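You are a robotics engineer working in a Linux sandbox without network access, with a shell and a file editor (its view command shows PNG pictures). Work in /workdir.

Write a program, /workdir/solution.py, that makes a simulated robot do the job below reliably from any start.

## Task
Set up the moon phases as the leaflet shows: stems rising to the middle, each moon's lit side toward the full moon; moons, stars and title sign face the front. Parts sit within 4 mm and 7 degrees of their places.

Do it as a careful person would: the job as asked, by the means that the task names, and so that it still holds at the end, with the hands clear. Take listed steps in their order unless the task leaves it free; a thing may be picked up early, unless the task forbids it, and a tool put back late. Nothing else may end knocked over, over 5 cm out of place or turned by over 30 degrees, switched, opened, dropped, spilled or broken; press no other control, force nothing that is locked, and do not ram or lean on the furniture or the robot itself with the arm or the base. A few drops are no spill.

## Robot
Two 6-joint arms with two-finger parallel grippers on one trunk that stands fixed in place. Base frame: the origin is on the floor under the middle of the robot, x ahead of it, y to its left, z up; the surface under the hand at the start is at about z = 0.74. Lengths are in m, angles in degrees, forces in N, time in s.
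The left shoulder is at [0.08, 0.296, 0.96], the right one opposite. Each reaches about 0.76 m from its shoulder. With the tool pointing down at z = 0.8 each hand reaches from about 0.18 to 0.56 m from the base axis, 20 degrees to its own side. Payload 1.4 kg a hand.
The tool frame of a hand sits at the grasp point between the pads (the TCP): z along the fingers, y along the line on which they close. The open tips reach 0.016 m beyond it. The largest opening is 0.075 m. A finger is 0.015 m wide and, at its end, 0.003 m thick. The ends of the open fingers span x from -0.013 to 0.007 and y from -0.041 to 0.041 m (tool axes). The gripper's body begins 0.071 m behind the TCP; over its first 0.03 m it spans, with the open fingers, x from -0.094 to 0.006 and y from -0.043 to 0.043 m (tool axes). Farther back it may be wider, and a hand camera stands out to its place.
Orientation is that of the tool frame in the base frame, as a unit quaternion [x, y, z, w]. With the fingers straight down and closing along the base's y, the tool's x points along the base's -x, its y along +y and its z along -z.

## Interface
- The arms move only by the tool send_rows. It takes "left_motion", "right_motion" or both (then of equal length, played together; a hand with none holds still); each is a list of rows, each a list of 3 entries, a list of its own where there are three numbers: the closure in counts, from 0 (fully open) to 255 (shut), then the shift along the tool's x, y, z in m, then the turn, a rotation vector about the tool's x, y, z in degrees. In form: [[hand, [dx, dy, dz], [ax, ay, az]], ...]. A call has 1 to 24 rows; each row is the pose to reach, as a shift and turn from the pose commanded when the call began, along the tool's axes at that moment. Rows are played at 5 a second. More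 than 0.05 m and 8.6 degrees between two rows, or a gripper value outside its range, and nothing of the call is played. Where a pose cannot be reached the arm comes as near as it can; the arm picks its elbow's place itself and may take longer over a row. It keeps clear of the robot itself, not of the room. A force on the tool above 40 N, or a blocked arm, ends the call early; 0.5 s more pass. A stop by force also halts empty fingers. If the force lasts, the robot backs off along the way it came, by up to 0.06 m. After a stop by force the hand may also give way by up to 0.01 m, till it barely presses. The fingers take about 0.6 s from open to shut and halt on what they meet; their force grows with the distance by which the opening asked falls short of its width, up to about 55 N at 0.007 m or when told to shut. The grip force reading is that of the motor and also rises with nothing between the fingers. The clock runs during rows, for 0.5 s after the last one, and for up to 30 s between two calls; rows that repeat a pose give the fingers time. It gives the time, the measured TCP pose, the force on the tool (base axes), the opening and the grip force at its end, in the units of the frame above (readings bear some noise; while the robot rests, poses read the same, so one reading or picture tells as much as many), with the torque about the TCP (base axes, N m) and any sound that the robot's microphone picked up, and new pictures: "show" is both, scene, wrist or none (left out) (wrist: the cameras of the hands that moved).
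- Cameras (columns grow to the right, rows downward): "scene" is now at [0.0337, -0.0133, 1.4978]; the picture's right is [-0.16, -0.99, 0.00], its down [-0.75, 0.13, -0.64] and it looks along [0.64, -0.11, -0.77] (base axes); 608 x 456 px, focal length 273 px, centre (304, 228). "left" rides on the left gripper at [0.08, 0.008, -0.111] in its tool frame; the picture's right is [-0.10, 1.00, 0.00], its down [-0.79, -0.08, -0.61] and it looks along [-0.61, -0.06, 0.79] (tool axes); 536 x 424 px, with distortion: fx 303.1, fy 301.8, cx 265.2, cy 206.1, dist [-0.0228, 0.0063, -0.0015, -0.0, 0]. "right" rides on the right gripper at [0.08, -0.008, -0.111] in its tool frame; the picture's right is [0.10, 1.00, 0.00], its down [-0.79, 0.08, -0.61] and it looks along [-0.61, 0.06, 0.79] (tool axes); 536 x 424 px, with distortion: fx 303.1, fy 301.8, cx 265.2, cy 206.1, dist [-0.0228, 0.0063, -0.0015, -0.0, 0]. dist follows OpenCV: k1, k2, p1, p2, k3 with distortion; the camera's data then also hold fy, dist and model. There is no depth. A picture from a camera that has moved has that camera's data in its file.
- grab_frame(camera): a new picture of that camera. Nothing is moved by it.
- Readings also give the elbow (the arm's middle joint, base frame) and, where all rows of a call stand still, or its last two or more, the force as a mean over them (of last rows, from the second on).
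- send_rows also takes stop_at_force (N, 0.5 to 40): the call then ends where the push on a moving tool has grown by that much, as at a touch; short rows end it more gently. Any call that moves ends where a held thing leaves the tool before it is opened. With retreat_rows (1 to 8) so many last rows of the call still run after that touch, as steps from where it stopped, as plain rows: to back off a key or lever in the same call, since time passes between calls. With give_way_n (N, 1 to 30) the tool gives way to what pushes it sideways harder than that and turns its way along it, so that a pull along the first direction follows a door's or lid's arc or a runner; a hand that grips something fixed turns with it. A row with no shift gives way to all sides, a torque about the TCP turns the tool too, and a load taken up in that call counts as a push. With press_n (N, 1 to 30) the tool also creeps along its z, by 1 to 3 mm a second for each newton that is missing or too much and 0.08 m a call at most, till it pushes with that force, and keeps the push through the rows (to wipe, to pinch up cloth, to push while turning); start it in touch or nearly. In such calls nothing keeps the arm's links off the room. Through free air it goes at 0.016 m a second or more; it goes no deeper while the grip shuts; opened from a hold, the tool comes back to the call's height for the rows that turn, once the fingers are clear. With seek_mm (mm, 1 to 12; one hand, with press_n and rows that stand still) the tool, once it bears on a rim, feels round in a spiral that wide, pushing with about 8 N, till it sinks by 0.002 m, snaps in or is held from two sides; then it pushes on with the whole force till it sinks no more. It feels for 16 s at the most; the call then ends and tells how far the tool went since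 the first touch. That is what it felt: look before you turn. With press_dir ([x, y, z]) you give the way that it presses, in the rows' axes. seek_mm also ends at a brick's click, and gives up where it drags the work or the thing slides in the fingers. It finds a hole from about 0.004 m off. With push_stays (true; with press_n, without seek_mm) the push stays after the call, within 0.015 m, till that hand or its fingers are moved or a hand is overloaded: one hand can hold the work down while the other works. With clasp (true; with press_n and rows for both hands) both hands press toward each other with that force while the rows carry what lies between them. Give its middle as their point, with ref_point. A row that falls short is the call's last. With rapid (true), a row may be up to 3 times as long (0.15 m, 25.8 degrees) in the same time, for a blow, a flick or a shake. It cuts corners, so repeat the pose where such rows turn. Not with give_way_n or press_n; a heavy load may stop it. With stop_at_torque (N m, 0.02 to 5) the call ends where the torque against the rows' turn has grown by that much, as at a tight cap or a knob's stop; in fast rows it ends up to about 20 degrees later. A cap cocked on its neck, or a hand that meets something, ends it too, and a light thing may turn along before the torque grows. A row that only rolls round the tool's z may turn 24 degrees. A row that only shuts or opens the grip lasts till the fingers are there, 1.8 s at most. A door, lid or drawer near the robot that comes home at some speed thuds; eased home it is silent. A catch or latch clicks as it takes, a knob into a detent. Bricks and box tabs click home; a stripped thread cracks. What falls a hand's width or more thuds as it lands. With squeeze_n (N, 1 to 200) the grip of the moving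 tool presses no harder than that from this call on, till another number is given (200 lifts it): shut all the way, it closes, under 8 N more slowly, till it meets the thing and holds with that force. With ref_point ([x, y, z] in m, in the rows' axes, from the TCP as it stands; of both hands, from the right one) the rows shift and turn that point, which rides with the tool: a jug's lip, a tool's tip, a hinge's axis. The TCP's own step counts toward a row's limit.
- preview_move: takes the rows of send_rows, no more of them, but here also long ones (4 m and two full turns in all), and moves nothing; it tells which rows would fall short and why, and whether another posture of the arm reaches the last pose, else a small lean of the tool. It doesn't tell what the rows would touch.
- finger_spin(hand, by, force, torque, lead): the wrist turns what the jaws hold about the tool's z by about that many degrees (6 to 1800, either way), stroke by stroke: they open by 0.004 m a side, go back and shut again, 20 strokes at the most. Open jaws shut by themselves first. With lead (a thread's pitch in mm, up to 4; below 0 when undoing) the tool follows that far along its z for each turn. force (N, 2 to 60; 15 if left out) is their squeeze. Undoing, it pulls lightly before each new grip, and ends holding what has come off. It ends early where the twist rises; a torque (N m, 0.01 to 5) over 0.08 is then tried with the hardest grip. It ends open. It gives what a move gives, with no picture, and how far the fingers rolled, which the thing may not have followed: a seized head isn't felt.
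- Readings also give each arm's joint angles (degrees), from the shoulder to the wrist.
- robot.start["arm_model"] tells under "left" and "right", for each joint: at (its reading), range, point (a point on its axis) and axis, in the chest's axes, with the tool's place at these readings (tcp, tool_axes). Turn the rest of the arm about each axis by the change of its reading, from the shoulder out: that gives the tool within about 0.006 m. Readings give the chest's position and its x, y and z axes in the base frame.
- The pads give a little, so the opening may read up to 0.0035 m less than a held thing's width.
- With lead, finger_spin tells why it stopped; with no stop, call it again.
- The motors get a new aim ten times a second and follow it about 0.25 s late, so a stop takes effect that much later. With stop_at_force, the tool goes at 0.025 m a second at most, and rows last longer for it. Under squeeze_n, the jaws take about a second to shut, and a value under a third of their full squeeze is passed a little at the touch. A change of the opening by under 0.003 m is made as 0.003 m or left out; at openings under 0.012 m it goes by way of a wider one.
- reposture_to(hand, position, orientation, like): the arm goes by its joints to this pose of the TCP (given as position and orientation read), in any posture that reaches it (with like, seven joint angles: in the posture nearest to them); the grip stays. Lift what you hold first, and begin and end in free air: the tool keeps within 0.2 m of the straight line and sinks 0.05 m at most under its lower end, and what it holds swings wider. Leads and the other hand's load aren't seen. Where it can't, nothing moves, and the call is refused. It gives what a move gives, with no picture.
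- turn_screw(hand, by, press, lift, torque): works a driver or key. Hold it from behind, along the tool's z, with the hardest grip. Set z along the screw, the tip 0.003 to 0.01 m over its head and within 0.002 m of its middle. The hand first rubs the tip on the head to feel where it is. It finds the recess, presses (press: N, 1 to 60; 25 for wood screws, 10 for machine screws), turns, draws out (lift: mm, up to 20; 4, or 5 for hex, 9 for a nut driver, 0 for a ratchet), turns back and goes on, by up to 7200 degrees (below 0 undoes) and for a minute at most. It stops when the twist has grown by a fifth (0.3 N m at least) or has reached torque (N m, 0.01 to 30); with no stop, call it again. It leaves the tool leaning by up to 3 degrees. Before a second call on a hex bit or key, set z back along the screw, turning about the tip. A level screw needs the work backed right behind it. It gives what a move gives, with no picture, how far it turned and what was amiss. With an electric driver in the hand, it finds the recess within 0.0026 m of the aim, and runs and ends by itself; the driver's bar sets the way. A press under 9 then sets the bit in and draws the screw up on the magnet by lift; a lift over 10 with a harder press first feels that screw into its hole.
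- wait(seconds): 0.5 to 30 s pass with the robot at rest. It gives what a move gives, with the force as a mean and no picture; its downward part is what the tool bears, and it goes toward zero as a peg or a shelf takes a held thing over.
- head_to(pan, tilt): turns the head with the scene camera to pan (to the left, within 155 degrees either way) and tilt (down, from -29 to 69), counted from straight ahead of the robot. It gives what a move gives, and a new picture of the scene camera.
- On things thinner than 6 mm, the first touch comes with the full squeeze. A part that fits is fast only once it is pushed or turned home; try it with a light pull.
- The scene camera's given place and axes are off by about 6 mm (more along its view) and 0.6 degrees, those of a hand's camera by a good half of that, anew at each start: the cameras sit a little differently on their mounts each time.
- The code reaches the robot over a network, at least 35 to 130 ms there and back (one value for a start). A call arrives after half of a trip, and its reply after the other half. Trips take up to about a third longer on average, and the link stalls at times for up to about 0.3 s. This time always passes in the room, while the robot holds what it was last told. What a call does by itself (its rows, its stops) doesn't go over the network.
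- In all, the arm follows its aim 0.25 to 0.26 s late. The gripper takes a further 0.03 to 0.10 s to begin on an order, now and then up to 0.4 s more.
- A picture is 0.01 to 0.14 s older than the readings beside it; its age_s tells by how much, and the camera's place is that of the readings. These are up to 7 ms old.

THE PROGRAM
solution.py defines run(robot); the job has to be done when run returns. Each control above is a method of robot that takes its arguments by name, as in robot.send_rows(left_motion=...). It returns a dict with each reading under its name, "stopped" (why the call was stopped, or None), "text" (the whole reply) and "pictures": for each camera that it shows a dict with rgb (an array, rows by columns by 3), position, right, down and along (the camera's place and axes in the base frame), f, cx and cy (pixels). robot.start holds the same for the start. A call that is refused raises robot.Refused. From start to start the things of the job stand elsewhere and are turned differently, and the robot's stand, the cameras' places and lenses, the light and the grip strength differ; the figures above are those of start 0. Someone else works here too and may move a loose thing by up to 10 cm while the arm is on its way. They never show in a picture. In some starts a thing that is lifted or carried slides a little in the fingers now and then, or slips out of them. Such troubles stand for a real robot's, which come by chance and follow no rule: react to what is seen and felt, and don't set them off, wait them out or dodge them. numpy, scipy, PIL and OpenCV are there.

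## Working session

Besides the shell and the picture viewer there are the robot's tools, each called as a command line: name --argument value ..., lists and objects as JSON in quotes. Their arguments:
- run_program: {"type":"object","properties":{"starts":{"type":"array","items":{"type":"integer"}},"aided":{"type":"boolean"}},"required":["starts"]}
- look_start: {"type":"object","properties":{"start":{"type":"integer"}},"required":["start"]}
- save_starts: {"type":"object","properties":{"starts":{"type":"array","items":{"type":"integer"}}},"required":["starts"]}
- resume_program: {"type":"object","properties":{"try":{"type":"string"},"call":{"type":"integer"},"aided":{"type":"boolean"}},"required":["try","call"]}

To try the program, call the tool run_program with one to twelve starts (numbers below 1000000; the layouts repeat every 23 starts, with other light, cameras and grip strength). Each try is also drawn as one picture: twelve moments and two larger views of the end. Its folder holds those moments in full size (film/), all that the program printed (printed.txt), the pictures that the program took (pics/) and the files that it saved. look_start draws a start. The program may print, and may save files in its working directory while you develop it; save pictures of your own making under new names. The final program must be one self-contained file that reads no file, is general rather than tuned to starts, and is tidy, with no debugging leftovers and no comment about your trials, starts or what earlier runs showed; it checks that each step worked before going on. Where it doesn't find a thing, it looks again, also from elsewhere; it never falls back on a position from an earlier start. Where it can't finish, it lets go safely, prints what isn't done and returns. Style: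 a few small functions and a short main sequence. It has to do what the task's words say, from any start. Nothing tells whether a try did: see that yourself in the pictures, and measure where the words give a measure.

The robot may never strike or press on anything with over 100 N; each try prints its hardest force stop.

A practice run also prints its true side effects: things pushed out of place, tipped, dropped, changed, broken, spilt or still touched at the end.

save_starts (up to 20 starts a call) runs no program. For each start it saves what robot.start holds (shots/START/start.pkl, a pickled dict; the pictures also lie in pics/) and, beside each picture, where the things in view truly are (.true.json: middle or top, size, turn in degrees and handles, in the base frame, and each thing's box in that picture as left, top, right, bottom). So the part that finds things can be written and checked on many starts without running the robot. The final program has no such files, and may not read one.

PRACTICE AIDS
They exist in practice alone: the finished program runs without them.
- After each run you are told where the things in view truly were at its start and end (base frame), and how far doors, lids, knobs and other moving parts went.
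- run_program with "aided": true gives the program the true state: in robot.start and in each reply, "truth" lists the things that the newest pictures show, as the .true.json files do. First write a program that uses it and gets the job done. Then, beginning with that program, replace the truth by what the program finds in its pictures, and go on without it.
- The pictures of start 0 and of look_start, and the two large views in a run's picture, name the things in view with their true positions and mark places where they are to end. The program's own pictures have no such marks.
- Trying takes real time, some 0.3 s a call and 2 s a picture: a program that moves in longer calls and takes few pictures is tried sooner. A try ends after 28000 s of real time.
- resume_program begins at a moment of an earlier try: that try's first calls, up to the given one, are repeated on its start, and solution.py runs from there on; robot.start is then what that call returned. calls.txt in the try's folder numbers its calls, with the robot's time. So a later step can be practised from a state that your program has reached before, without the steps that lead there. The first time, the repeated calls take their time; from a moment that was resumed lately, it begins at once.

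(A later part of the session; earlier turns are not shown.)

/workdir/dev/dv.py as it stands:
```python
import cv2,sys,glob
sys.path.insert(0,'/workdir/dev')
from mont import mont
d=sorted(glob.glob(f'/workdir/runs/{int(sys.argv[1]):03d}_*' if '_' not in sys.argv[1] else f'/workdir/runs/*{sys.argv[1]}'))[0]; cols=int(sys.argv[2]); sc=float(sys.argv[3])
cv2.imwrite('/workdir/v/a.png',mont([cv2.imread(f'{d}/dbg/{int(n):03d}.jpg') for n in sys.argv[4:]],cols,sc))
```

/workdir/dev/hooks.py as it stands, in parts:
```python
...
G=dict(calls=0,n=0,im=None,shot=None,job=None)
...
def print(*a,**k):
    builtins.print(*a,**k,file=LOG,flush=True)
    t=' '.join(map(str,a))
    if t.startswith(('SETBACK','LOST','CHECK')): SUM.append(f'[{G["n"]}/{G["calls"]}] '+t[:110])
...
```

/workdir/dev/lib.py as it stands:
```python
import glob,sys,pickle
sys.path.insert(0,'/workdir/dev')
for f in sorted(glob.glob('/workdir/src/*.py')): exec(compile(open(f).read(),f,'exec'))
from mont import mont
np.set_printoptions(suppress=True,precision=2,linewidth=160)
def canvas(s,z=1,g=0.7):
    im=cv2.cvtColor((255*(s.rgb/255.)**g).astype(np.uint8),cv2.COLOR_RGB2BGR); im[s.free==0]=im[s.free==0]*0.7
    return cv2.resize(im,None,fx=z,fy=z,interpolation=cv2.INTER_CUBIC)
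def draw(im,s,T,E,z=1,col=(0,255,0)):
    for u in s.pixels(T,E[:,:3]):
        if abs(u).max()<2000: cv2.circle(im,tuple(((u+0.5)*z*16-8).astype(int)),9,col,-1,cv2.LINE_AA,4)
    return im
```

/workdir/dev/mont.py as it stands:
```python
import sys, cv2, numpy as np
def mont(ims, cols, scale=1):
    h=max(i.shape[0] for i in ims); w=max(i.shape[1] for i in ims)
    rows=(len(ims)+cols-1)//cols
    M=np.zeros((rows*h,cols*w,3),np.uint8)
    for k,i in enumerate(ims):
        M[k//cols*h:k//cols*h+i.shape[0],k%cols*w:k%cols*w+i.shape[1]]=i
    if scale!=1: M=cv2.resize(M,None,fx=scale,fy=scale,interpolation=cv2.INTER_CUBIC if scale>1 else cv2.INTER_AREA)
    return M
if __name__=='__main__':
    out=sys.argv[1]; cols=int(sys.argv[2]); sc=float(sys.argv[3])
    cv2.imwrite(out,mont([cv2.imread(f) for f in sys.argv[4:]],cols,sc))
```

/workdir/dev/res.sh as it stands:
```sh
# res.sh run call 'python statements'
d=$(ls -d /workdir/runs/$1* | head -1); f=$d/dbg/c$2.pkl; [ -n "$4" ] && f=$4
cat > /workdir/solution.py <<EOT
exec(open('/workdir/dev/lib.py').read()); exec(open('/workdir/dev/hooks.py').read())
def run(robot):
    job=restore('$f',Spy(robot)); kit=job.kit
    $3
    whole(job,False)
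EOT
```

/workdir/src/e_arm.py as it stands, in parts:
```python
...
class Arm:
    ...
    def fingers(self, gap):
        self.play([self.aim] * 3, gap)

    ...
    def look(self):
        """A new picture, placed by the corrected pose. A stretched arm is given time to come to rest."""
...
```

```bash
cd /workdir; sed -n 788,912p runs/073_start239/dbg/log.txt | cut -c1-170 | head -90
```

```text
PART 871 15 star
star right 0.008 tilt 40 [-0.    0.    0.05] 0 1.3027606002317165
  [269] r stem rack q 0.48 [11.4  1.4  8.2 -4.4  1.7 -0.1]
  [270] r stem rack q 0.86 [10.9  1.1 -5.  -0.3 -1.4 -0.1]
  [270] r grasp [-1.3 -9.9 19.5 -0.2  1.  -0.7]
  [271] r stem rack q 0.64 [-2.   5.  -2.1  0.6 -0.7  2. ]
  [271] r grasp [ 2.7 -9.   9.   0.8  4.4 -2.7]
  [272] r stem rack q 0.58 [-0.7  4.3 -1.2 -0.1 -0.   1.5]
  [272] r grasp [ 4.  -8.7  4.7  2.1  2.5 -1.3]
  [273] r stem rack q 0.55 [-0.5  3.1  1.3 -0.1  0.1  0.4]
  [273] r grasp [ 2.9 -8.5  6.6  1.8 -0.1  0.7]
   opening 0.0075
  [274] r stem rack q 0.72 [ 9.6 14.   2.7  0.9 -0.2 -1.4]
  [274] r in hand [-19.4  -2.7  -3.6  -4.   -2.   -0.2]
   place -180
  [275] r stand q 0.43 [ -7.4 -12.5   9.9   0.1  -1.5  -3.3]
  [276] r stand q 0.44 [ 0.  -0.1  0.  -0.  -0.1 -0.1]
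  [277] l stand q 0.77 [-4.1  1.7  1.7 -0.3 -0.3 -1. ]
      merits [(array([18., 92., 36., 46.]), np.float64(-22.0)), (array([19., 42., 27., 44.]), np.float64(-1.0))] [-9.18 -0.31  5.84]
  [277] r hand [0.44 0.62 0.49] 42.0 [ 1.1  0.  -0.  -0.1 -1.3 -0.2]
      TRUE star [  4.    2.7 -14.8] tilt 3 vs 11.9
  [277] r align [-21.4   7.6  32.4  -2.4 -11.7   2.6]
SETBACK something is in the right hand's way
TEXT 906 left hand out of reach, approached as far as the arm can: row 1 (row 1: the arm would meet the other arm; short by 0.007 m and 0.0 degrees)
PART 918 15 star
   place -180
  [278] r stand q 0.82 [ 2.9 -1.1  0.6  0.  -0.   0.1]
  [279] r stand q 0.78 [ 0.2  0.2 -0.5 -0.1  0.  -0. ]
  [280] l stand q 0.76 [-1.1  3.6 -0.8  0.1  0.6  0.3]
      merits [(array([18., 39., 46., 65.]), np.float64(6.0)), (array([36., 74., 36., 92.]), np.float64(-19.0))] [  2.5    0.34 -22.18]
  [280] r hand [0.46 0.7  0.8 ] 39.0 [ 0.1  0.  -0.4  0.1 -0.1 -0. ]
      TRUE star [-12.1  -0.2  -8.5] tilt 8 vs 0.9
  [280] r align [-3.5 -2.6 18.6  0.8  0.2  0.1]
  [281] r stand q 0.81 [ 0.1 -0.1  0.6 -0.2 -0.2  0.1]
  [282] l stand q 0.76 [-0.3 -0.5  0.3  0.1 -0.   0.1]
      merits [(array([21., 29., 54., 66.]), np.float64(22.0))] [0. 0. 0.]
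  [282] r hand [0.71 0.82 0.8 ] 29.0 [ 0.1  0.  -0.1  0.  -0.1  0. ]
      TRUE star [-13.1   0.2  -8.4] tilt 7 vs 1.5
  [282] r align [ 1.3 -1.3  5.4  0.5 -1.4  0. ]
SETBACK something is in the right hand's way
PART 952 15 star
   place -180
  [283] r stand q 0.76 [ 3.4 -1.2  0.5 -0.1  0.1 -0.1]
  [284] r stand q 0.73 [-0.3  0.3 -0.2 -0.   0.   0. ]
  [285] l stand q 0.79 [-1.3  3.  -0.9  0.   0.6  0.3]
      merits [(array([16., 26., 49., 64.]), np.float64(15.0)), (array([17., 29., 50., 67.]), np.float64(15.0))] [ 0.29  0.03 -0.25]
  [285] r hand [0.62 0.76 0.73] 26.0 [-0.  -0.   0.2 -0.1 -0.   0. ]
      TRUE star [-12.3  -0.2  -8.3] tilt 9 vs 0.6
  [285] r align [-2.8 -4.9 19.3  0.1  0.6 -0.5]
  [286] r stand q 0.78 [ 0.6 -0.5  1.1  0.  -0.1  0.3]
  [287] l stand q 0.78 [-0.4 -0.5  0.1  0.  -0.1  0. ]
      merits [(array([17., 31., 49., 66.]), np.float64(13.0)), (array([17., 30., 45., 89.]), np.float64(-4.0))] [-1.24  0.66 -8.52]
  [287] r hand [0.56 0.74 0.81] 31.0 [-0.1 -0.   0.4 -0.1 -0.2  0.1]
      TRUE star [-11.5  -0.2  -7.5] tilt 7 vs 1.0
  [287] r align [ 1.7 -2.1  4.5 -0.1 -1.  -0.3]
SETBACK something is in the right hand's way
PART 985 15 star
   place -180
  [288] r stand q 0.77 [ 3.2 -1.1  0.8 -0.1  0.2 -0.1]
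  [289] r stand q 0.74 [-0.3  0.1 -0.3 -0.1 -0.1  0.1]
  [290] l stand q 0.76 [-1.3  3.1 -0.8 -0.   0.5  0.2]
      merits [(array([20., 32., 50., 66.]), np.float64(16.0)), (array([21., 53., 43., 80.]), np.float64(-10.0))] [ -2.08  -0.07 -11.08]
  [290] r hand [0.64 0.75 0.75] 32.0 [ 0.  -0.1  0.3 -0.1 -0.2  0.1]
      TRUE star [-10.9   0.7  -7.6] tilt 9 vs 0.9
  [290] r align [-3.6 -3.9 19.6  0.4  0.8 -0.5]
  [291] r stand q 0.65 [ 0.5 -0.5  0.8  0.1 -0.1  0.1]
  [292] l stand q 0.76 [-0.2 -0.7  0.3  0.  -0.   0. ]
      merits [(array([31., 44., 48., 65.]), np.float64(18.0))] [ 0. -0. -0.]
  [292] r hand [0.7  0.73 0.65] 44.0 [ 0.2  0.  -0.4  0.1 -0.1 -0. ]
      TRUE star [-12.2  -0.1  -8.3] tilt 7 vs 1.1
  [292] r align [-0.9  0.3  5.3  0.4 -1.1 -0.4]
SETBACK something is in the right hand's way
PART 1026 15 star
   new spot [540.   17.5 752. ] 90.761955
   new spot [ 477.5 -267.5  752. ] 28.628246
   new spot [ 422.5 -297.5  752. ] 24.674866
  [293] l stand q 0.56 [-2.5 -0.   0.   0.1  0.1  0.1]
   found star 0.7360412122169905 [548.58  18.34 745.66] 88.3289984027637 spot [540.   17.5 752. ]
   flat 0.708299915442306
      TRUE star pin [536.  12. 744.] 90
   at rest [549.79  17.57 743.98] 89.88015437347266
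retrieve star left True [ 0.   11.82  5.92] [ 0.18 -0.   -0.98]
  [297] l stand q 0.84 [ 1.7  1.5 -2.  -0.2  0.  -0. ]
  [299] l loose 0.72 2 [ 1.8 -1.9  1.9 -1.7  0.9  1.1]
  [300] l loose 0.77 [ 0.7 -0.3 -0.4  0.1  0.1  0.1]
  [301] l loose 0.73 [-0.2 -0.5  0.1  0.1 -0.1  0.1]
   opening 0.0065
  [301] l in hand [-0.6 -4.2  3.   0.7 -0.3  0.3]
hand over [ 0.39 -0.06  1.06] 0 [-3.86  0.   51.6 ] 0.008 40.00000000000002
  [304] r loose 0.60 3 [-2.1  0.  10.3  3.7  0.7 -1.2]
```

```bash
cd /workdir; python dev/dv.py 073_start244 3 0.5 293 295 297 299 301 302 303 319 321
```

```text
(no output)
```

View /workdir/v/a.png

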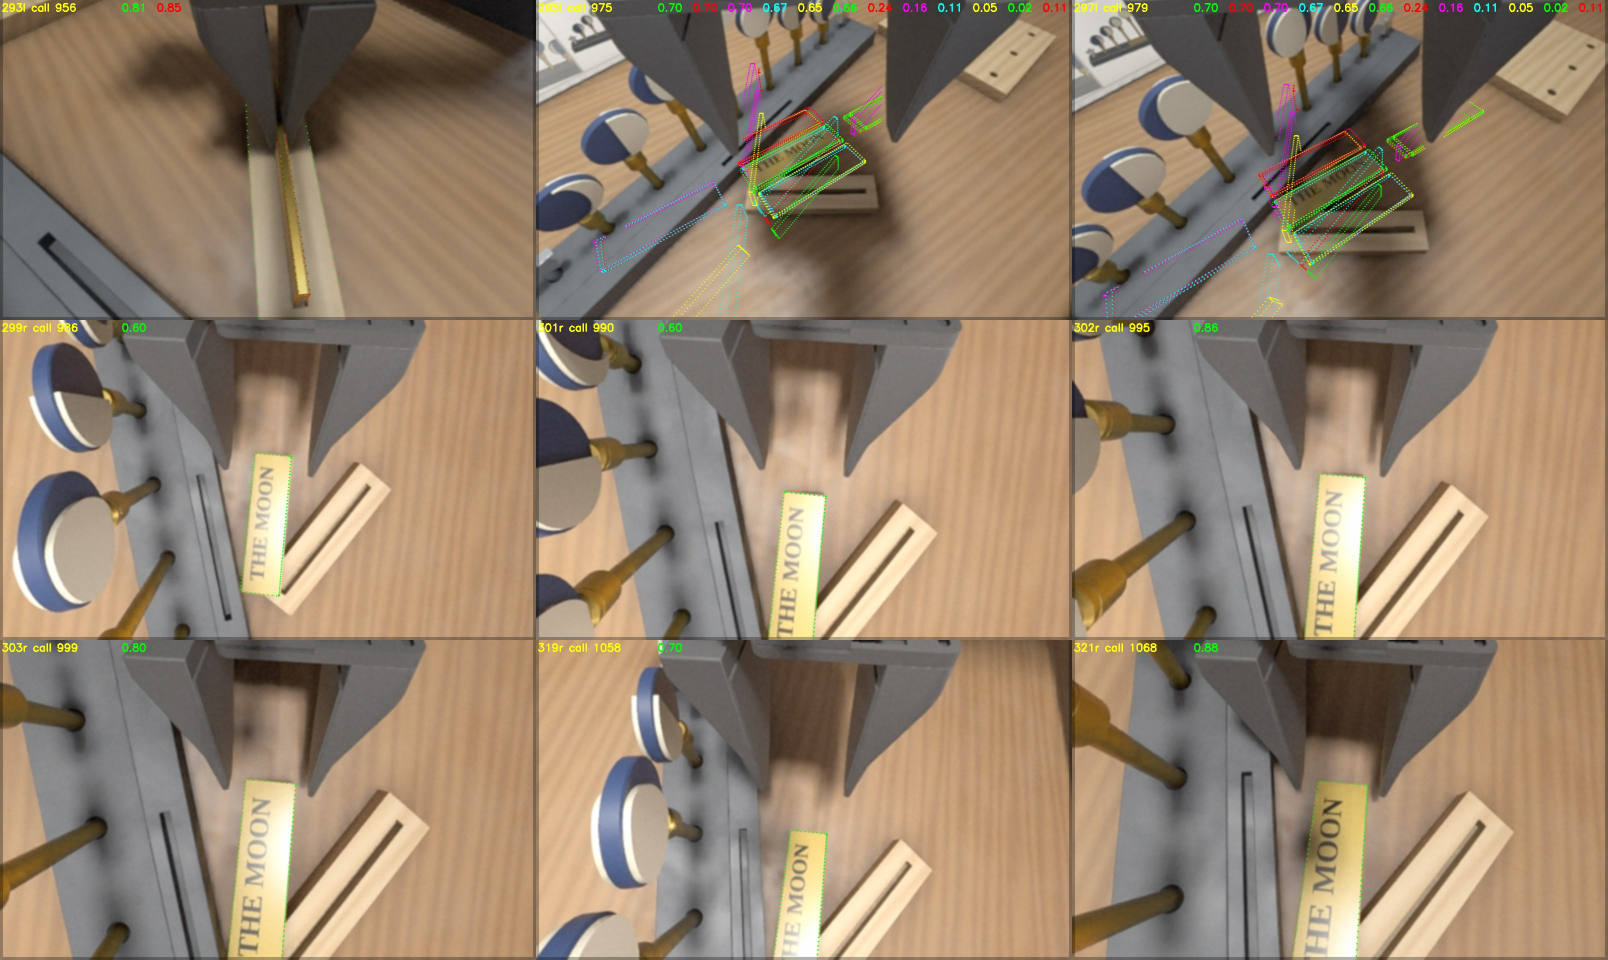

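```bash
cd /workdir; sed -n '997,1003p;1068,1072p' runs/073_start244/calls.txt | cut -c1-420; ls runs/073_start244 | head -20; ls runs/073_start244/dbg/c*.pkl | tr '\n' ' ' | sed 's#runs/073_start244/dbg/##g'; cat dev/sol_drops.py; sed -n 120,200p dev/hooks.py
```

```text
997 1357.3 s send_rows
998 1359.6 s send_rows
999 1359.7 s grab_frame
1000 1361.9 s send_rows
1001 1363.5 s send_rows
1002 1364.9 s send_rows
1003 1365.8 s send_rows
1068 1490.0 s grab_frame
1069 1492.2 s send_rows
1070 1493.8 s send_rows
1071 1495.4 s send_rows
1072 1496.4 s send_rows
calls.txt
dbg
film
film.png
pics
printed.txt
solution.py
c1009.pkl c1037.pkl c107.pkl c1078.pkl c1116.pkl c1156.pkl c1240.pkl c1256.pkl c1342.pkl c1368.pkl c1394.pkl c1426.pkl c1486.pkl c1496.pkl c152.pkl c1533.pkl c1601.pkl c1688.pkl c1724.pkl c1768.pkl c1832.pkl c1901.pkl c1985.pkl c204.pkl c2049.pkl c2086.pkl c2137.pkl c2182.pkl c2251.pkl c2319.pkl c2387.pkl c254.pkl c297.pkl c348.pkl c394.pkl c435.pkl c502.pkl c544.pkl c56.pkl c620.pkl c683.pkl c772.pkl c812.pkl c884.pkl c939.pkl c969.pkl exec(open('/workdir/dev/lib.py').read()); exec(open('/workdir/dev/hooks.py').read())
def run(robot):
    rng=np.random.default_rng(int(abs(robot.start['left_position'][0])*1e4)+SEED)
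    G['drop']={int(i):round(float(rng.uniform(0.05,0.95)),2) for i in (rng.integers(0,7),rng.integers(7,14),rng.integers(14,17))}
    print('SETBACK drops',G['drop'])
    G['job']=Job(Spy(robot)); whole(G['job'])
SEED=0
_play=Arm.play
def play(self,aims,gap=None):
    p=self.held; i=p and self.kit.parts.index(p)
    if p and i in G['drop'] and sys._getframe(2).f_code.co_name=='insert' and sys._getframe(1).f_code.co_name=='travel':
        k=max(1,int(G['drop'].pop(i)*len(aims))); _play(self,aims[:k]); p.lose(); _play(self,[self.aim]*5,self.opening+0.006)
        raise Setback(f'dev drop of {p.name} from {(p.last_seen[:3,3]*1000).round()}')
    return _play(self,aims,gap)
Arm.play=play
_find_near=find_near
def find_near(arm,part,*a):
    n=G['n']; r=_find_near(arm,part,*a); key={Stem:'stem',Moon:part.name,Star:'star',Sign:'sign'}[type(part)]
    for t in G['truth'].get(arm.name,[]):
        if key in t['name'] and 'rack' not in t['name'] and t['tilt']>8: print('      TRUE',t['name'],np.array(t['centre'])*1000,t['tilt'])
    return r
def _why(self,way,width,cloud,load):
    legs=[(i+k,a+(b-a)*k) for i,(a,b) in enumerate(zip(way,way[1:])) for k in span(0,1,0.1)]
    c,t,T=min(((clearance(tool_pose(self.side,q),width,cloud,load),t,tool_pose(self.side,q)) for t,q in legs),key=lambda x:x[0])
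    names={'fix':np.vstack(FIXTURES),'hand':put(self.other.pose,np.vstack(finger_corners(self.other.opening)+[BODY_POINTS]))}
    names.update({p.name:put(p.pose,p.points) for p in self.kit.boards+self.kit.parts+[self.kit.leaflet] if p.known and p is not self.held})
    return 'clear %.3f at %.1f arms %.3f'%(c,t,min(arm_gap((self.side,tool_pose(self.side,q)),(self.other.side,self.other.pose)) for t,q in legs))+' '+min(names,key=lambda n:clearance(T,width,names[n],load))+' in '+sys._getframe(2).f_code.co_name
Arm.why=_why

def true_error(kit,p):
    seen=sum([v for k,v in G['truth'].items() if k[-1]!='0' or p.on is kit.stand],[]) if G.get('truth') else []
    st=[t for t in seen if t['name']=='slate stand']
    key={Stem:'stem',Moon:p.name,Star:'star',Sign:'sign'}[type(p)]
    c=[t for t in seen if key in t['name'] and 'rack' not in t['name']]
    if not st or not c: return ''
    S=upright(*st[0]['centre'][:2],TABLE,st[0]['yaw'])
    mid={Stem:lambda:p.length/2,Moon:lambda:0.0295,Star:lambda:0.028,Sign:lambda:0.014}[type(p)]()
    mine=put(inv(kit.stand.pose)@p.pose,[0,0,mid]); t=min(c,key=lambda t:norm(put(inv(S),t['centre'])-mine))
    return f"TRUE {p.name} {((put(inv(S),t['centre'])-mine)*1000).round(1)} tilt {t['tilt']} vs {lean_of(p.pose):.1f}"
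_measure_held=measure_held
def measure_held(arm,*a,**k):
    r=_measure_held(arm,*a,**k); t=true_error(arm.kit,arm.held)
    if t: print('     ',t)
    return r

def adopt(robot):
    r=Spy(robot); o=r.wait(seconds=0.5); o['pictures']={n:r.grab_frame(camera=n)['pictures'][n] for n in ('left','right')}; r.start=o
    job=G['job']=Job(r)
    for p in job.kit.parts: p.on,p.local=job.kit.stand,p.place; p.seats=[(job.kit.stand,p.place)]
    job.survey(); job.calibrate(); job.first_sight=job.survey(); dump(f'c{G["calls"]}'); return job
```

```bash
cd /workdir; cat src/a_geom.py | sed -n 1,208p
```

```text
"""Sets up the moon-phase display: stems, moons, stars and title sign, in the order of the leaflet.

The head camera gives a map of the table. The hand cameras give exact poses by fitting edge models of the
things to their pictures. Every grip and every insertion is looked at, corrected and checked.
Poses are 4x4 matrices; a part's origin is its foot, z runs up, x along its width and -y to its front.
"""
import itertools
from contextlib import suppress
from functools import partial

import cv2
import numpy as np
from numpy.linalg import inv, norm
from scipy.optimize import linear_sum_assignment
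from scipy.sparse import coo_matrix
from scipy.sparse.csgraph import dijkstra
from scipy.spatial import ConvexHull
from scipy.spatial.distance import cdist
from scipy.spatial.transform import Rotation

TABLE = 0.74
OPEN = 0.075
SPARE = 0.008


class Setback(Exception):
    """A step did not work out; the caller may look again and retry."""


class Blocked(Setback):
    """There is no room for a step as things stand; it may be tried again after others."""


class Missing(Setback):
    """A part is not where it was believed to be."""

    def __init__(self, part):
        super().__init__(f"the {part.name} is not where it was")
        self.part = part


# ---------------------------------------------------------------- poses

def shift(x=0.0, y=0.0, z=0.0):
    T = np.eye(4)
    T[:3, 3] = x, y, z
    return T


def turn(axis, degrees):
    i, j = {"x": (1, 2), "y": (2, 0), "z": (0, 1)}[axis]
    c, s = np.cos(np.radians(degrees)), np.sin(np.radians(degrees))
    T = np.eye(4)
    T[i, i], T[i, j], T[j, i], T[j, j] = c, -s, s, c
    return T


def pose(rotation, position):
    T = shift(*position)
    T[:3, :3] = rotation.as_matrix()
    return T


def upright(x, y, z, yaw):
    return shift(x, y, z) @ turn("z", yaw)


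def hand(yaw, tilt):
    """Fingers down, then tilted forward, away from the camera, toward the heading yaw."""
    return turn("z", yaw) @ turn("y", 180 - tilt)


def put(T, points):
    return np.asarray(points) @ T[:3, :3].T + T[:3, 3]


def nudge(step):
    T = shift(*step[:3])
    T[:3, :3] = cv2.Rodrigues(np.array(step[3:], float))[0]
    return T


def between(A, B):
    """Shift and rotation vector that lead from A to B, in the axes of A."""
    D = inv(A) @ B
    return np.r_[D[:3, 3], Rotation.from_matrix(D[:3, :3]).as_rotvec()]


def yaw_of(T):
    return np.degrees(np.arctan2(T[1, 0], T[0, 0]))


def lean_of(T):
    return np.degrees(np.arccos(np.clip(T[2, 2], -1, 1)))


def wrap(degrees, period=360):
    return (degrees + period / 2) % period - period / 2


def lattice(*axes):
    return np.stack(np.meshgrid(*axes, indexing="ij"), -1).reshape(-1, len(axes))


def span(low, high, step):
    return np.linspace(low, high, int(np.ceil(abs(high - low) / step - 1e-6)) + 1)


# ---------------------------------------------------------------- arm and gripper

JOINT_LOW = np.array([-145, -88, 14, -88, -88, -118])
JOINT_HIGH = np.array([145, 118, 165, 88, 88, 118])
WAY_LOW = np.array([-99, -35, 18, -84, -84, -114])
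SIDLE = np.array([2, 0, 0, 0, 2, 2])


def link_poses(side, q):
    """Forward kinematics: upper arm, forearm, wrist and tool; side is 1 for the left arm and -1 for the right one."""
    upper = shift(0.06, 0.3 * side, 0.96) @ turn("z", q[0]) @ shift(0.02) @ turn("y", q[1])
    fore = upper @ shift(z=0.264) @ turn("y", q[2])
    wrist = fore @ shift(-0.06, 0, 0.245) @ turn("y", q[3])
    return upper, fore, wrist, wrist @ shift(z=0.074) @ turn("x", q[4]) @ turn("z", q[5]) @ shift(0.044, 0, 0.1662)


def tool_pose(side, q):
    return link_poses(side, q)[3]


def joints(side, T):
    """Inverse kinematics, elbow up, for one pose or a stack of them."""
    R = T[..., :3, :3]
    wrist = T[..., :3, 3] - R @ [0.044, 0, 0.1662] - [0.06, 0.3 * side, 0.96]
    heading = np.arctan2(wrist[..., 1], wrist[..., 0])
    c, s, z = np.cos(heading), np.sin(heading), R[..., 2]
    pitch = np.arctan2(z[..., 0] * c + z[..., 1] * s, z[..., 2]) % (2 * np.pi)
    swing = np.arcsin(np.clip(z[..., 0] * s - z[..., 1] * c, -1, 1))
    axis = np.stack([np.cos(pitch) * c, np.cos(pitch) * s, -np.sin(pitch)], -1)
    roll = np.arctan2(-(R[..., 1] * axis).sum(-1), (R[..., 0] * axis).sum(-1))
    out = np.hypot(wrist[..., 0], wrist[..., 1]) - 0.02 - 0.074 * np.sin(pitch)
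    high = wrist[..., 2] - 0.074 * np.cos(pitch)
    upper, fore = 0.264, np.hypot(0.245, 0.06)
    bend = np.arccos(np.clip((out ** 2 + high ** 2 - upper ** 2 - fore ** 2) / (2 * upper * fore), -1, 1))
    shoulder = np.arctan2(out, high) - np.arctan2(fore * np.sin(bend), upper + fore * np.cos(bend))
    elbow = bend + np.arctan2(0.06, 0.245)
    return np.degrees(np.stack([heading, shoulder, elbow, pitch - shoulder - elbow, swing, roll], -1))


def prism(outline):
    """Corners of a finger piece, from (x, z, thickness) in mm."""
    return np.array([(x, y, z) for x, z, thick in outline for y in (0, thick)]) / 1000


FINGER = [prism([(7, 16, 3), (-4, 16, 3), (-33, -16, 8), (7, -16, 8)]),
          prism([(7, -16, 8), (-33, -16, 8), (-56, -40, 14), (7, -55, 25), (7, -71, 25), (-56, -71, 25)]),
          prism([(-56, -40, 14), (-94, -56, 14), (-94, -71, 14), (-56, -71, 25)])]
FINGER_OUTLINE = np.array([[(-6, -0.3, 13), (-36, 1.3, -19)], [(7, 2.4, 13), (7, 7.2, -14)],
                           [(7, 9.4, -19), (7, 19.9, -44)], [(7, 0.6, 13.1), (7, 2, 13.1)]]) / 1000
BODY = [lattice((-0.094, 0.006), (-0.043, 0.043), (-0.101, -0.071)),
        lattice((-0.094, 0.006), (-0.05, 0.05), (-0.26, -0.101)),
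        lattice((0.064, 0.106), (-0.024, 0.024), (-0.14, -0.1)),
        lattice((0.0, 0.08), (-0.02, 0.02), (-0.15, -0.115))]


def faces_of(corners):
    return np.unique(ConvexHull(corners).equations.round(6), axis=0)


FINGER_FACES, BODY_FACES = [faces_of(piece) for piece in FINGER], [faces_of(piece) for piece in BODY]
BODY_POINTS = np.vstack([lattice(*[span(a, b, 0.025) for a, b in zip(piece[0], piece[-1])]) for piece in BODY])


LINK_BALLS = [np.array([(0, 0, z, 0.048) for z in span(0.06, 0.264, 0.035)]),
              np.array([(-0.06, 0, z, 0.042) for z in span(0, 0.245, 0.03)] + [(-0.03, 0, 0.01, 0.055)]),
              np.array([(x, 0, z, 0.042) for x, z in ((0, 0.04), (0, 0.074), (-0.04, 0.074), (-0.07, 0.074), (-0.04, 0.035))]),
              np.c_[BODY_POINTS, np.zeros(len(BODY_POINTS))]]


def link_balls(side, T):
    """For each link of an arm whose tool is at T, the centres and radii of balls that enclose it."""
    return [np.c_[put(M, link[:, :3]), link[:, 3]] for M, link in zip(link_poses(side, joints(side, T)), LINK_BALLS)]


def arm_gap(one, other):
    """The distance between two arms, each given by its side and its tool's pose, leaving out hand to hand."""
    balls = [link_balls(*one), link_balls(*other)]
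    pairs = [(np.vstack(a[:3]), np.vstack(b)) for a, b in (balls, balls[::-1])]
    return min((cdist(a[:, :3], b[:, :3]) - a[:, 3:] - b[:, 3]).min() for a, b in pairs)


def finger_corners(gap):
    return [(piece + [0, gap / 2, 0]) * [1, sign, 1] for piece in FINGER for sign in (1, -1)]


def clearance(T, gap, cloud, load=None):
    """Distance from the gripper at T, and from the corners of its load, to the table and to a point cloud."""
    corners = np.vstack(finger_corners(gap) + BODY + ([] if load is None else [load]))
    room = min(put(T, corners)[:, 2].min() - TABLE, 0.05)
    P = put(inv(T), cloud)
    P = P[((P > corners.min(0) - 0.05) & (P < corners.max(0) + 0.05)).all(1)]
    if not len(P):
        return room
    folded = np.c_[P[:, 0], abs(P[:, 1]) - gap / 2, P[:, 2]]
    for points, solids in ((folded, FINGER_FACES), (P, BODY_FACES)):
        for faces in solids:
            room = min(room, (points @ faces[:, :3].T + faces[:, 3]).max(1).min())
    if load is not None:
        room = min(room, norm(P[:, None] - load[None], axis=2).min())
    return room
```

```bash
cd /workdir; cat >> dev/hooks.py <<'E'

def limit(n):
    "stop after n set_part calls"
    f=Job.set_part; c=[0]
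    def g(self,p):
        c[0]+=1
        if c[0]>n: raise StopIteration
        return f(self,p)
    Job.set_part=g
def tell(arm,tag):
    o=G['o']; arm.look(); t=[(np.round(np.array(t['centre'])*1000),t['yaw'],t['tilt']) for t in G['truth'].get(arm.name,[]) if 'sign' in t['name']]
    print(f'  [{G["n"]}] TELL',tag,'tip',(put(arm.pose,[0,0,0.016])*1000).round(1),'aim-read',((arm.aim-arm.read)[:3,3]*1000).round(1),'F',o.get(arm.name+'_ft_force'),'gap',arm.opening,t)
def spy_shut():
    global shut_on
    f=shut_on
    def shut_on(arm,part,width,gap):
        tell(arm,'before')
        arm.fingers(0); tell(arm,'after')
        return f(arm,part,width,gap)
E
bash dev/res.sh 073_start244 969 "limit(1); spy_shut()"; sed -n 1,95p src/d_survey.py
```

```text
# ---------------------------------------------------------------- map of the table

CELL = 0.0025
MAP_X, MAP_Y = np.arange(0.15, 0.9, CELL), np.arange(-0.7, 0.7, CELL)


def table_map(shot, height):
    """The picture as seen from straight above: its tones, less those of the bare table."""
    spots = lattice(MAP_X, MAP_Y, [TABLE + height]).reshape(len(MAP_X), len(MAP_Y), 3)
    pixels = shot.pixels(np.eye(4), spots)
    tone = tones(sample(shot.rgb, pixels))
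    middle = (abs(spots[..., 0] - 0.42) < 0.22) & (abs(spots[..., 1]) < 0.4)
    return (tone - np.median(tone[middle], 0)) * sample(shot.free, pixels)[..., None]


def rectangle(likeness, size, border=0.0125):
    """The place and yaw at which a rectangle stands out best from its border, and by how much."""
    inner = np.round(np.array(size[:2]) / CELL / 2).astype(int) * 2 + 1
    outer, best = inner + 2 * round(border / CELL), (-1, None)
    middle = np.array(likeness.shape[::-1]) / 2
    for yaw in range(-180, 0, 3):
        warp = cv2.getRotationMatrix2D(tuple(middle), -yaw, 1) + [[0, 0, 300 - middle[0]], [0, 0, 300 - middle[1]]]
        turned = cv2.warpAffine(likeness.astype(np.float32), warp, (600, 600))
        inside, whole = (cv2.boxFilter(turned, -1, tuple(box_size[::-1]), normalize=False) for box_size in (inner, outer))
        score = inside / inner.prod() - (whole - inside) / (outer.prod() - inner.prod())
        _, top, _, at = cv2.minMaxLoc(score.astype(np.float32))
        if top > best[0]:
            column, row = cv2.invertAffineTransform(warp) @ [*at, 1]
            best = top, upright(MAP_X[0] + row * CELL, MAP_Y[0] + column * CELL, TABLE, yaw)
    return best


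def footprint(T, size, margin=0.0):
    local = put(inv(T), lattice(MAP_X, MAP_Y, [TABLE]))[:, :2]
    return (abs(local) < np.array(size[:2]) / 2 + margin).all(1).reshape(len(MAP_X), len(MAP_Y))


def find_leaflet(kit, tone):
    """The leaflet is the large white patch; its lower edge stands on the table and it leans back from there."""
    paper = ((tone[..., 0] > 0.05) & (tone[..., 1] > 0.17) & (tone[..., 2] > 0.2)).astype(np.uint8)
    paper[:, abs(MAP_Y) > 0.45] = 0
    count, labels, stats, _ = cv2.connectedComponentsWithStats(paper)
    if count < 2 or stats[1:, cv2.CC_STAT_AREA].max() < 1500:
        return np.zeros(paper.shape, bool)
    rows, columns = np.nonzero(labels == 1 + stats[1:, cv2.CC_STAT_AREA].argmax())
    hull = cv2.convexHull(np.c_[columns, rows].astype(np.int32))
    corners = cv2.approxPolyDP(hull, 4, True)[:, 0]
    corners = np.c_[MAP_X[corners[:, 1]], MAP_Y[corners[:, 0]]]
    sides = [(a, b) for a, b in zip(corners, np.roll(corners, -1, 0)) if abs(a - b)[1] > max(0.2, abs(a - b)[0])]
    a, b = sorted(min(sides, key=lambda s: s[0][0] + s[1][0]), key=lambda p: -p[1])
    kit.leaflet.local = upright(*(a + b) / 2, TABLE, np.degrees(np.arctan2(*(b - a)[::-1])))
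    kit.leaflet.points = put(turn("x", -20), lattice(span(-0.215, 0.215, 0.012), [0], span(0, 0.29, 0.012)))
    return cv2.dilate(cv2.fillConvexPoly(np.zeros_like(paper), hull, 1), np.ones((5, 5))) > 0


def level(T):
    return upright(T[0, 3], T[1, 3], TABLE, yaw_of(T))


def settle_board(kit, shot, board, T):
    """Fits a board both ways round; a board seen before keeps its way, and its place unless the new one fits better."""
    ways = [T, T @ turn("z", 180)]
    if board.known:
        ways = [board.local, min(ways, key=lambda M: abs(wrap(yaw_of(M) - yaw_of(board.local))))]
    elif board in (kit.block, kit.moon_rack):
        ways = [T]
    shot = shot.past(part for part in kit.parts if part.on is not board)
    fits = [fit([shot], kit.model(board), M, [0.01, 0.01, 0.002, 0.3, 0.3, 3], (3, 2, 2)) for M in ways]
    board.local = level(max(fits, key=lambda found: found[1])[0])


def map_table(kit, shot):
    """Finds the leaflet and the boards in a picture of the head camera; gives those that it misses."""
    missing, taken = [], find_leaflet(kit, table_map(shot, 0))
    tone = table_map(shot, 0.016)
    light, grey, blue = tone.transpose(2, 0, 1)
    slate = np.clip((grey - 0.12) / 0.12, 0, 1) * (light < 0.2)
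    brass = np.clip(-blue / 0.15, 0, 1) * (grey > 0)
    wood = np.maximum(np.clip((grey - 0.6 * np.maximum(blue, 0)) / 0.08, 0, 1) * (blue < 0.17), brass)
    wood *= ~cv2.dilate(cv2.morphologyEx((slate > 0.9).astype(np.uint8), cv2.MORPH_OPEN, np.ones((15, 15))),
                        np.ones((5, 5))).astype(bool)
    filled = cv2.morphologyEx(wood, cv2.MORPH_CLOSE, np.ones((13, 13))) / 2 + wood / 2
    left = np.clip(0.5 + MAP_Y / 0.2, 0.3, 1)
    for board, likeness in ((kit.stand, slate), (kit.moon_rack, filled * left), (kit.stem_rack, wood), (kit.block, wood)):
        if not kit.emptied(board):
            score, T = rectangle(likeness * ~taken * (footprint(board.local, board.size, 0.14) if board.known else 1), board.size)
            board.score = score
            if score < 0.3:
                missing.append(board)
                continue
            settle_board(kit, shot, board, T)
        taken |= footprint(board.local, board.size, 0.008)
    return missing
```

resume_program --try "073_start244" --call 969 --aided true

```text
start 244: the program ran to its end; ended at 1375 s after 43 calls; force stops 0; side effects: none; picture: runs/074_start244/film.png
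truly, at the start (base frame, m): slate stand middle [0.512, 0.049, 0.753], turned -76.0 degrees; shortest stem middle [0.338, -0.289, 0.769], turned 97.0 degrees; crescent moon middle [0.467, 0.341, 0.783], turned 70.0 degrees; short stem middle [0.396, -0.227, 0.78], turned 97.0 degrees; half moon middle [0.559, 0.458, 0.783], turned 114.0 degrees; tall stem middle [0.473, -0.329, 0.791], turned 97.0 degrees; gibbous moon middle [0.388, 0.4, 0.783], turned -66.0 degrees; tallest stem middle [0.467, -0.274, 0.802], turned 97.0 degrees; full moon middle [0.498, 0.448, 0.783], turned -66.0 degrees; tall stem middle [0.409, -0.336, 0.791], turned 97.0 degrees; gibbous moon middle [0.534, 0.39, 0.783], turned 149.0 degrees; short stem middle [0.461, -0.22, 0.78], turned 97.0 degrees; half moon middle [0.402, 0.334, 0.783], turned 138.0 degrees; shortest stem middle [0.332, -0.235, 0.769], turned 97.0 degrees; crescent moon middle [0.439, 0.433, 0.783], turned -66.0 degrees; star pin middle [0.344, -0.344, 0.772], turned -83.0 degrees
truly, at the end (base frame, m): slate stand middle [0.449, 0.042, 0.753], turned -75.0 degrees; shortest stem middle [0.497, -0.101, 0.773], turned 131.0 degrees; crescent moon middle [0.496, -0.1, 0.815], turned 105.0 degrees; short stem middle [0.484, -0.052, 0.784], turned 151.0 degrees; half moon middle [0.484, -0.051, 0.837], turned 105.0 degrees; tall stem middle [0.446, 0.092, 0.795], turned 146.0 degrees; gibbous moon middle [0.446, 0.092, 0.858], turned -76.0 degrees; tallest stem middle [0.459, 0.044, 0.806], turned 120.0 degrees; full moon middle [0.459, 0.044, 0.88], turned -75.0 degrees; tall stem middle [0.471, -0.004, 0.795], turned 114.0 degrees; gibbous moon middle [0.47, -0.003, 0.859], turned 105.0 degrees; short stem middle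 [0.434, 0.14, 0.784], turned 134.0 degrees; half moon middle [0.434, 0.139, 0.837], turned -75.0 degrees; shortest stem middle [0.421, 0.189, 0.773], turned 144.0 degrees; crescent moon middle [0.421, 0.188, 0.815], turned -75.0 degrees; star pin middle [0.508, -0.145, 0.776], turned 104.0 degrees
[12/36] SETBACK the title sign is not where it was
```

```bash
cd /workdir; cat runs/074_start244/dbg/log.txt | cut -c1-220; python dev/dv.py 074_start244 3 0.6 10 11 12
```

```text
PART 0 16 title sign
   new spot [392.5   2.5 752. ] 126.14144
   new spot [362.5  55.  752. ] 30.751225
   new spot [422.5  55.  752. ] 17.68495
  [1] l stand q 0.75 [ 0.6  0.4 -1.8 -1.5 -0.1  0.7]
   found title sign 0.708666463417582 [395.35  18.37 752.41] 79.89403725957287 spot [392.5   2.5 752. ]
   flat 0.4378374017820768
   at rest [395.7   18.17 751.5 ] 79.89403725957287
retrieve title sign right True [47.   12.12 14.  ] [ 0.61 -0.18 -0.78]
  [5] r stand q 0.66 [ 0.7 -2.7 -3.3 -0.2  0.5 -0.4]
  [8] r loose 0.50 3 [ 0.4 -1.  -1.8  0.9  0.2  1.1]
  [9] r loose 0.78 [-0.2 -0.7 -0.   0.  -0.  -0.1]
  [10] r loose 0.81 [ 0.1 -0.7 -0.1  0.  -0.1 -0.1]
  [11] TELL before tip [397.8 -26.7 747.8] aim-read [ -5.7   3.7 -14.9] F [-2.6, -5.4, 9.9] gap 0.0395 []
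  [12] TELL after tip [397.7 -22.3 745.2] aim-read [ -5.5  -0.4 -12. ] F [-0.7, -3.2, 4.8] gap 0.0 []
   opening 0.0
SETBACK the title sign is not where it was
```

View /workdir/v/a.png

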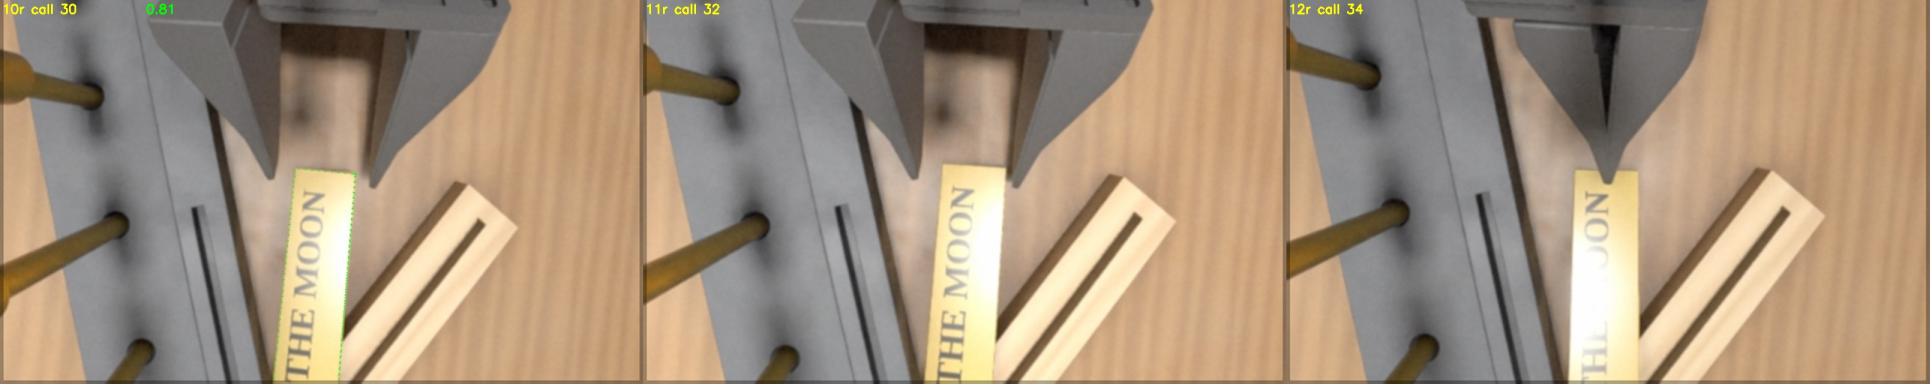

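```bash
cd /workdir; grep -n "stand q" runs/073_start244/dbg/log.txt | tail -5; python dev/dv.py 073_start244 2 0.7 713 714 715 716
```

```text
1483:  [712] r stand q 0.76 [-0.3  0.1 -0.4 -0.  -0.  -0. ]
1493:  [713] l stand q 0.74 [ 0.5 -0.1  0.4 -0.3 -0.2 -0.1]
1494:  [714] r stand q 0.75 [-0.4  0.1 -0.3 -0.   0.  -0. ]
1498:  [715] l stand q 0.79 [-0.8 -0.3 -1.3  0.   0.2  0.1]
1499:  [716] r stand q 0.79 [ 0.1  0.1  0.2 -0.1  0.   0.1]
```

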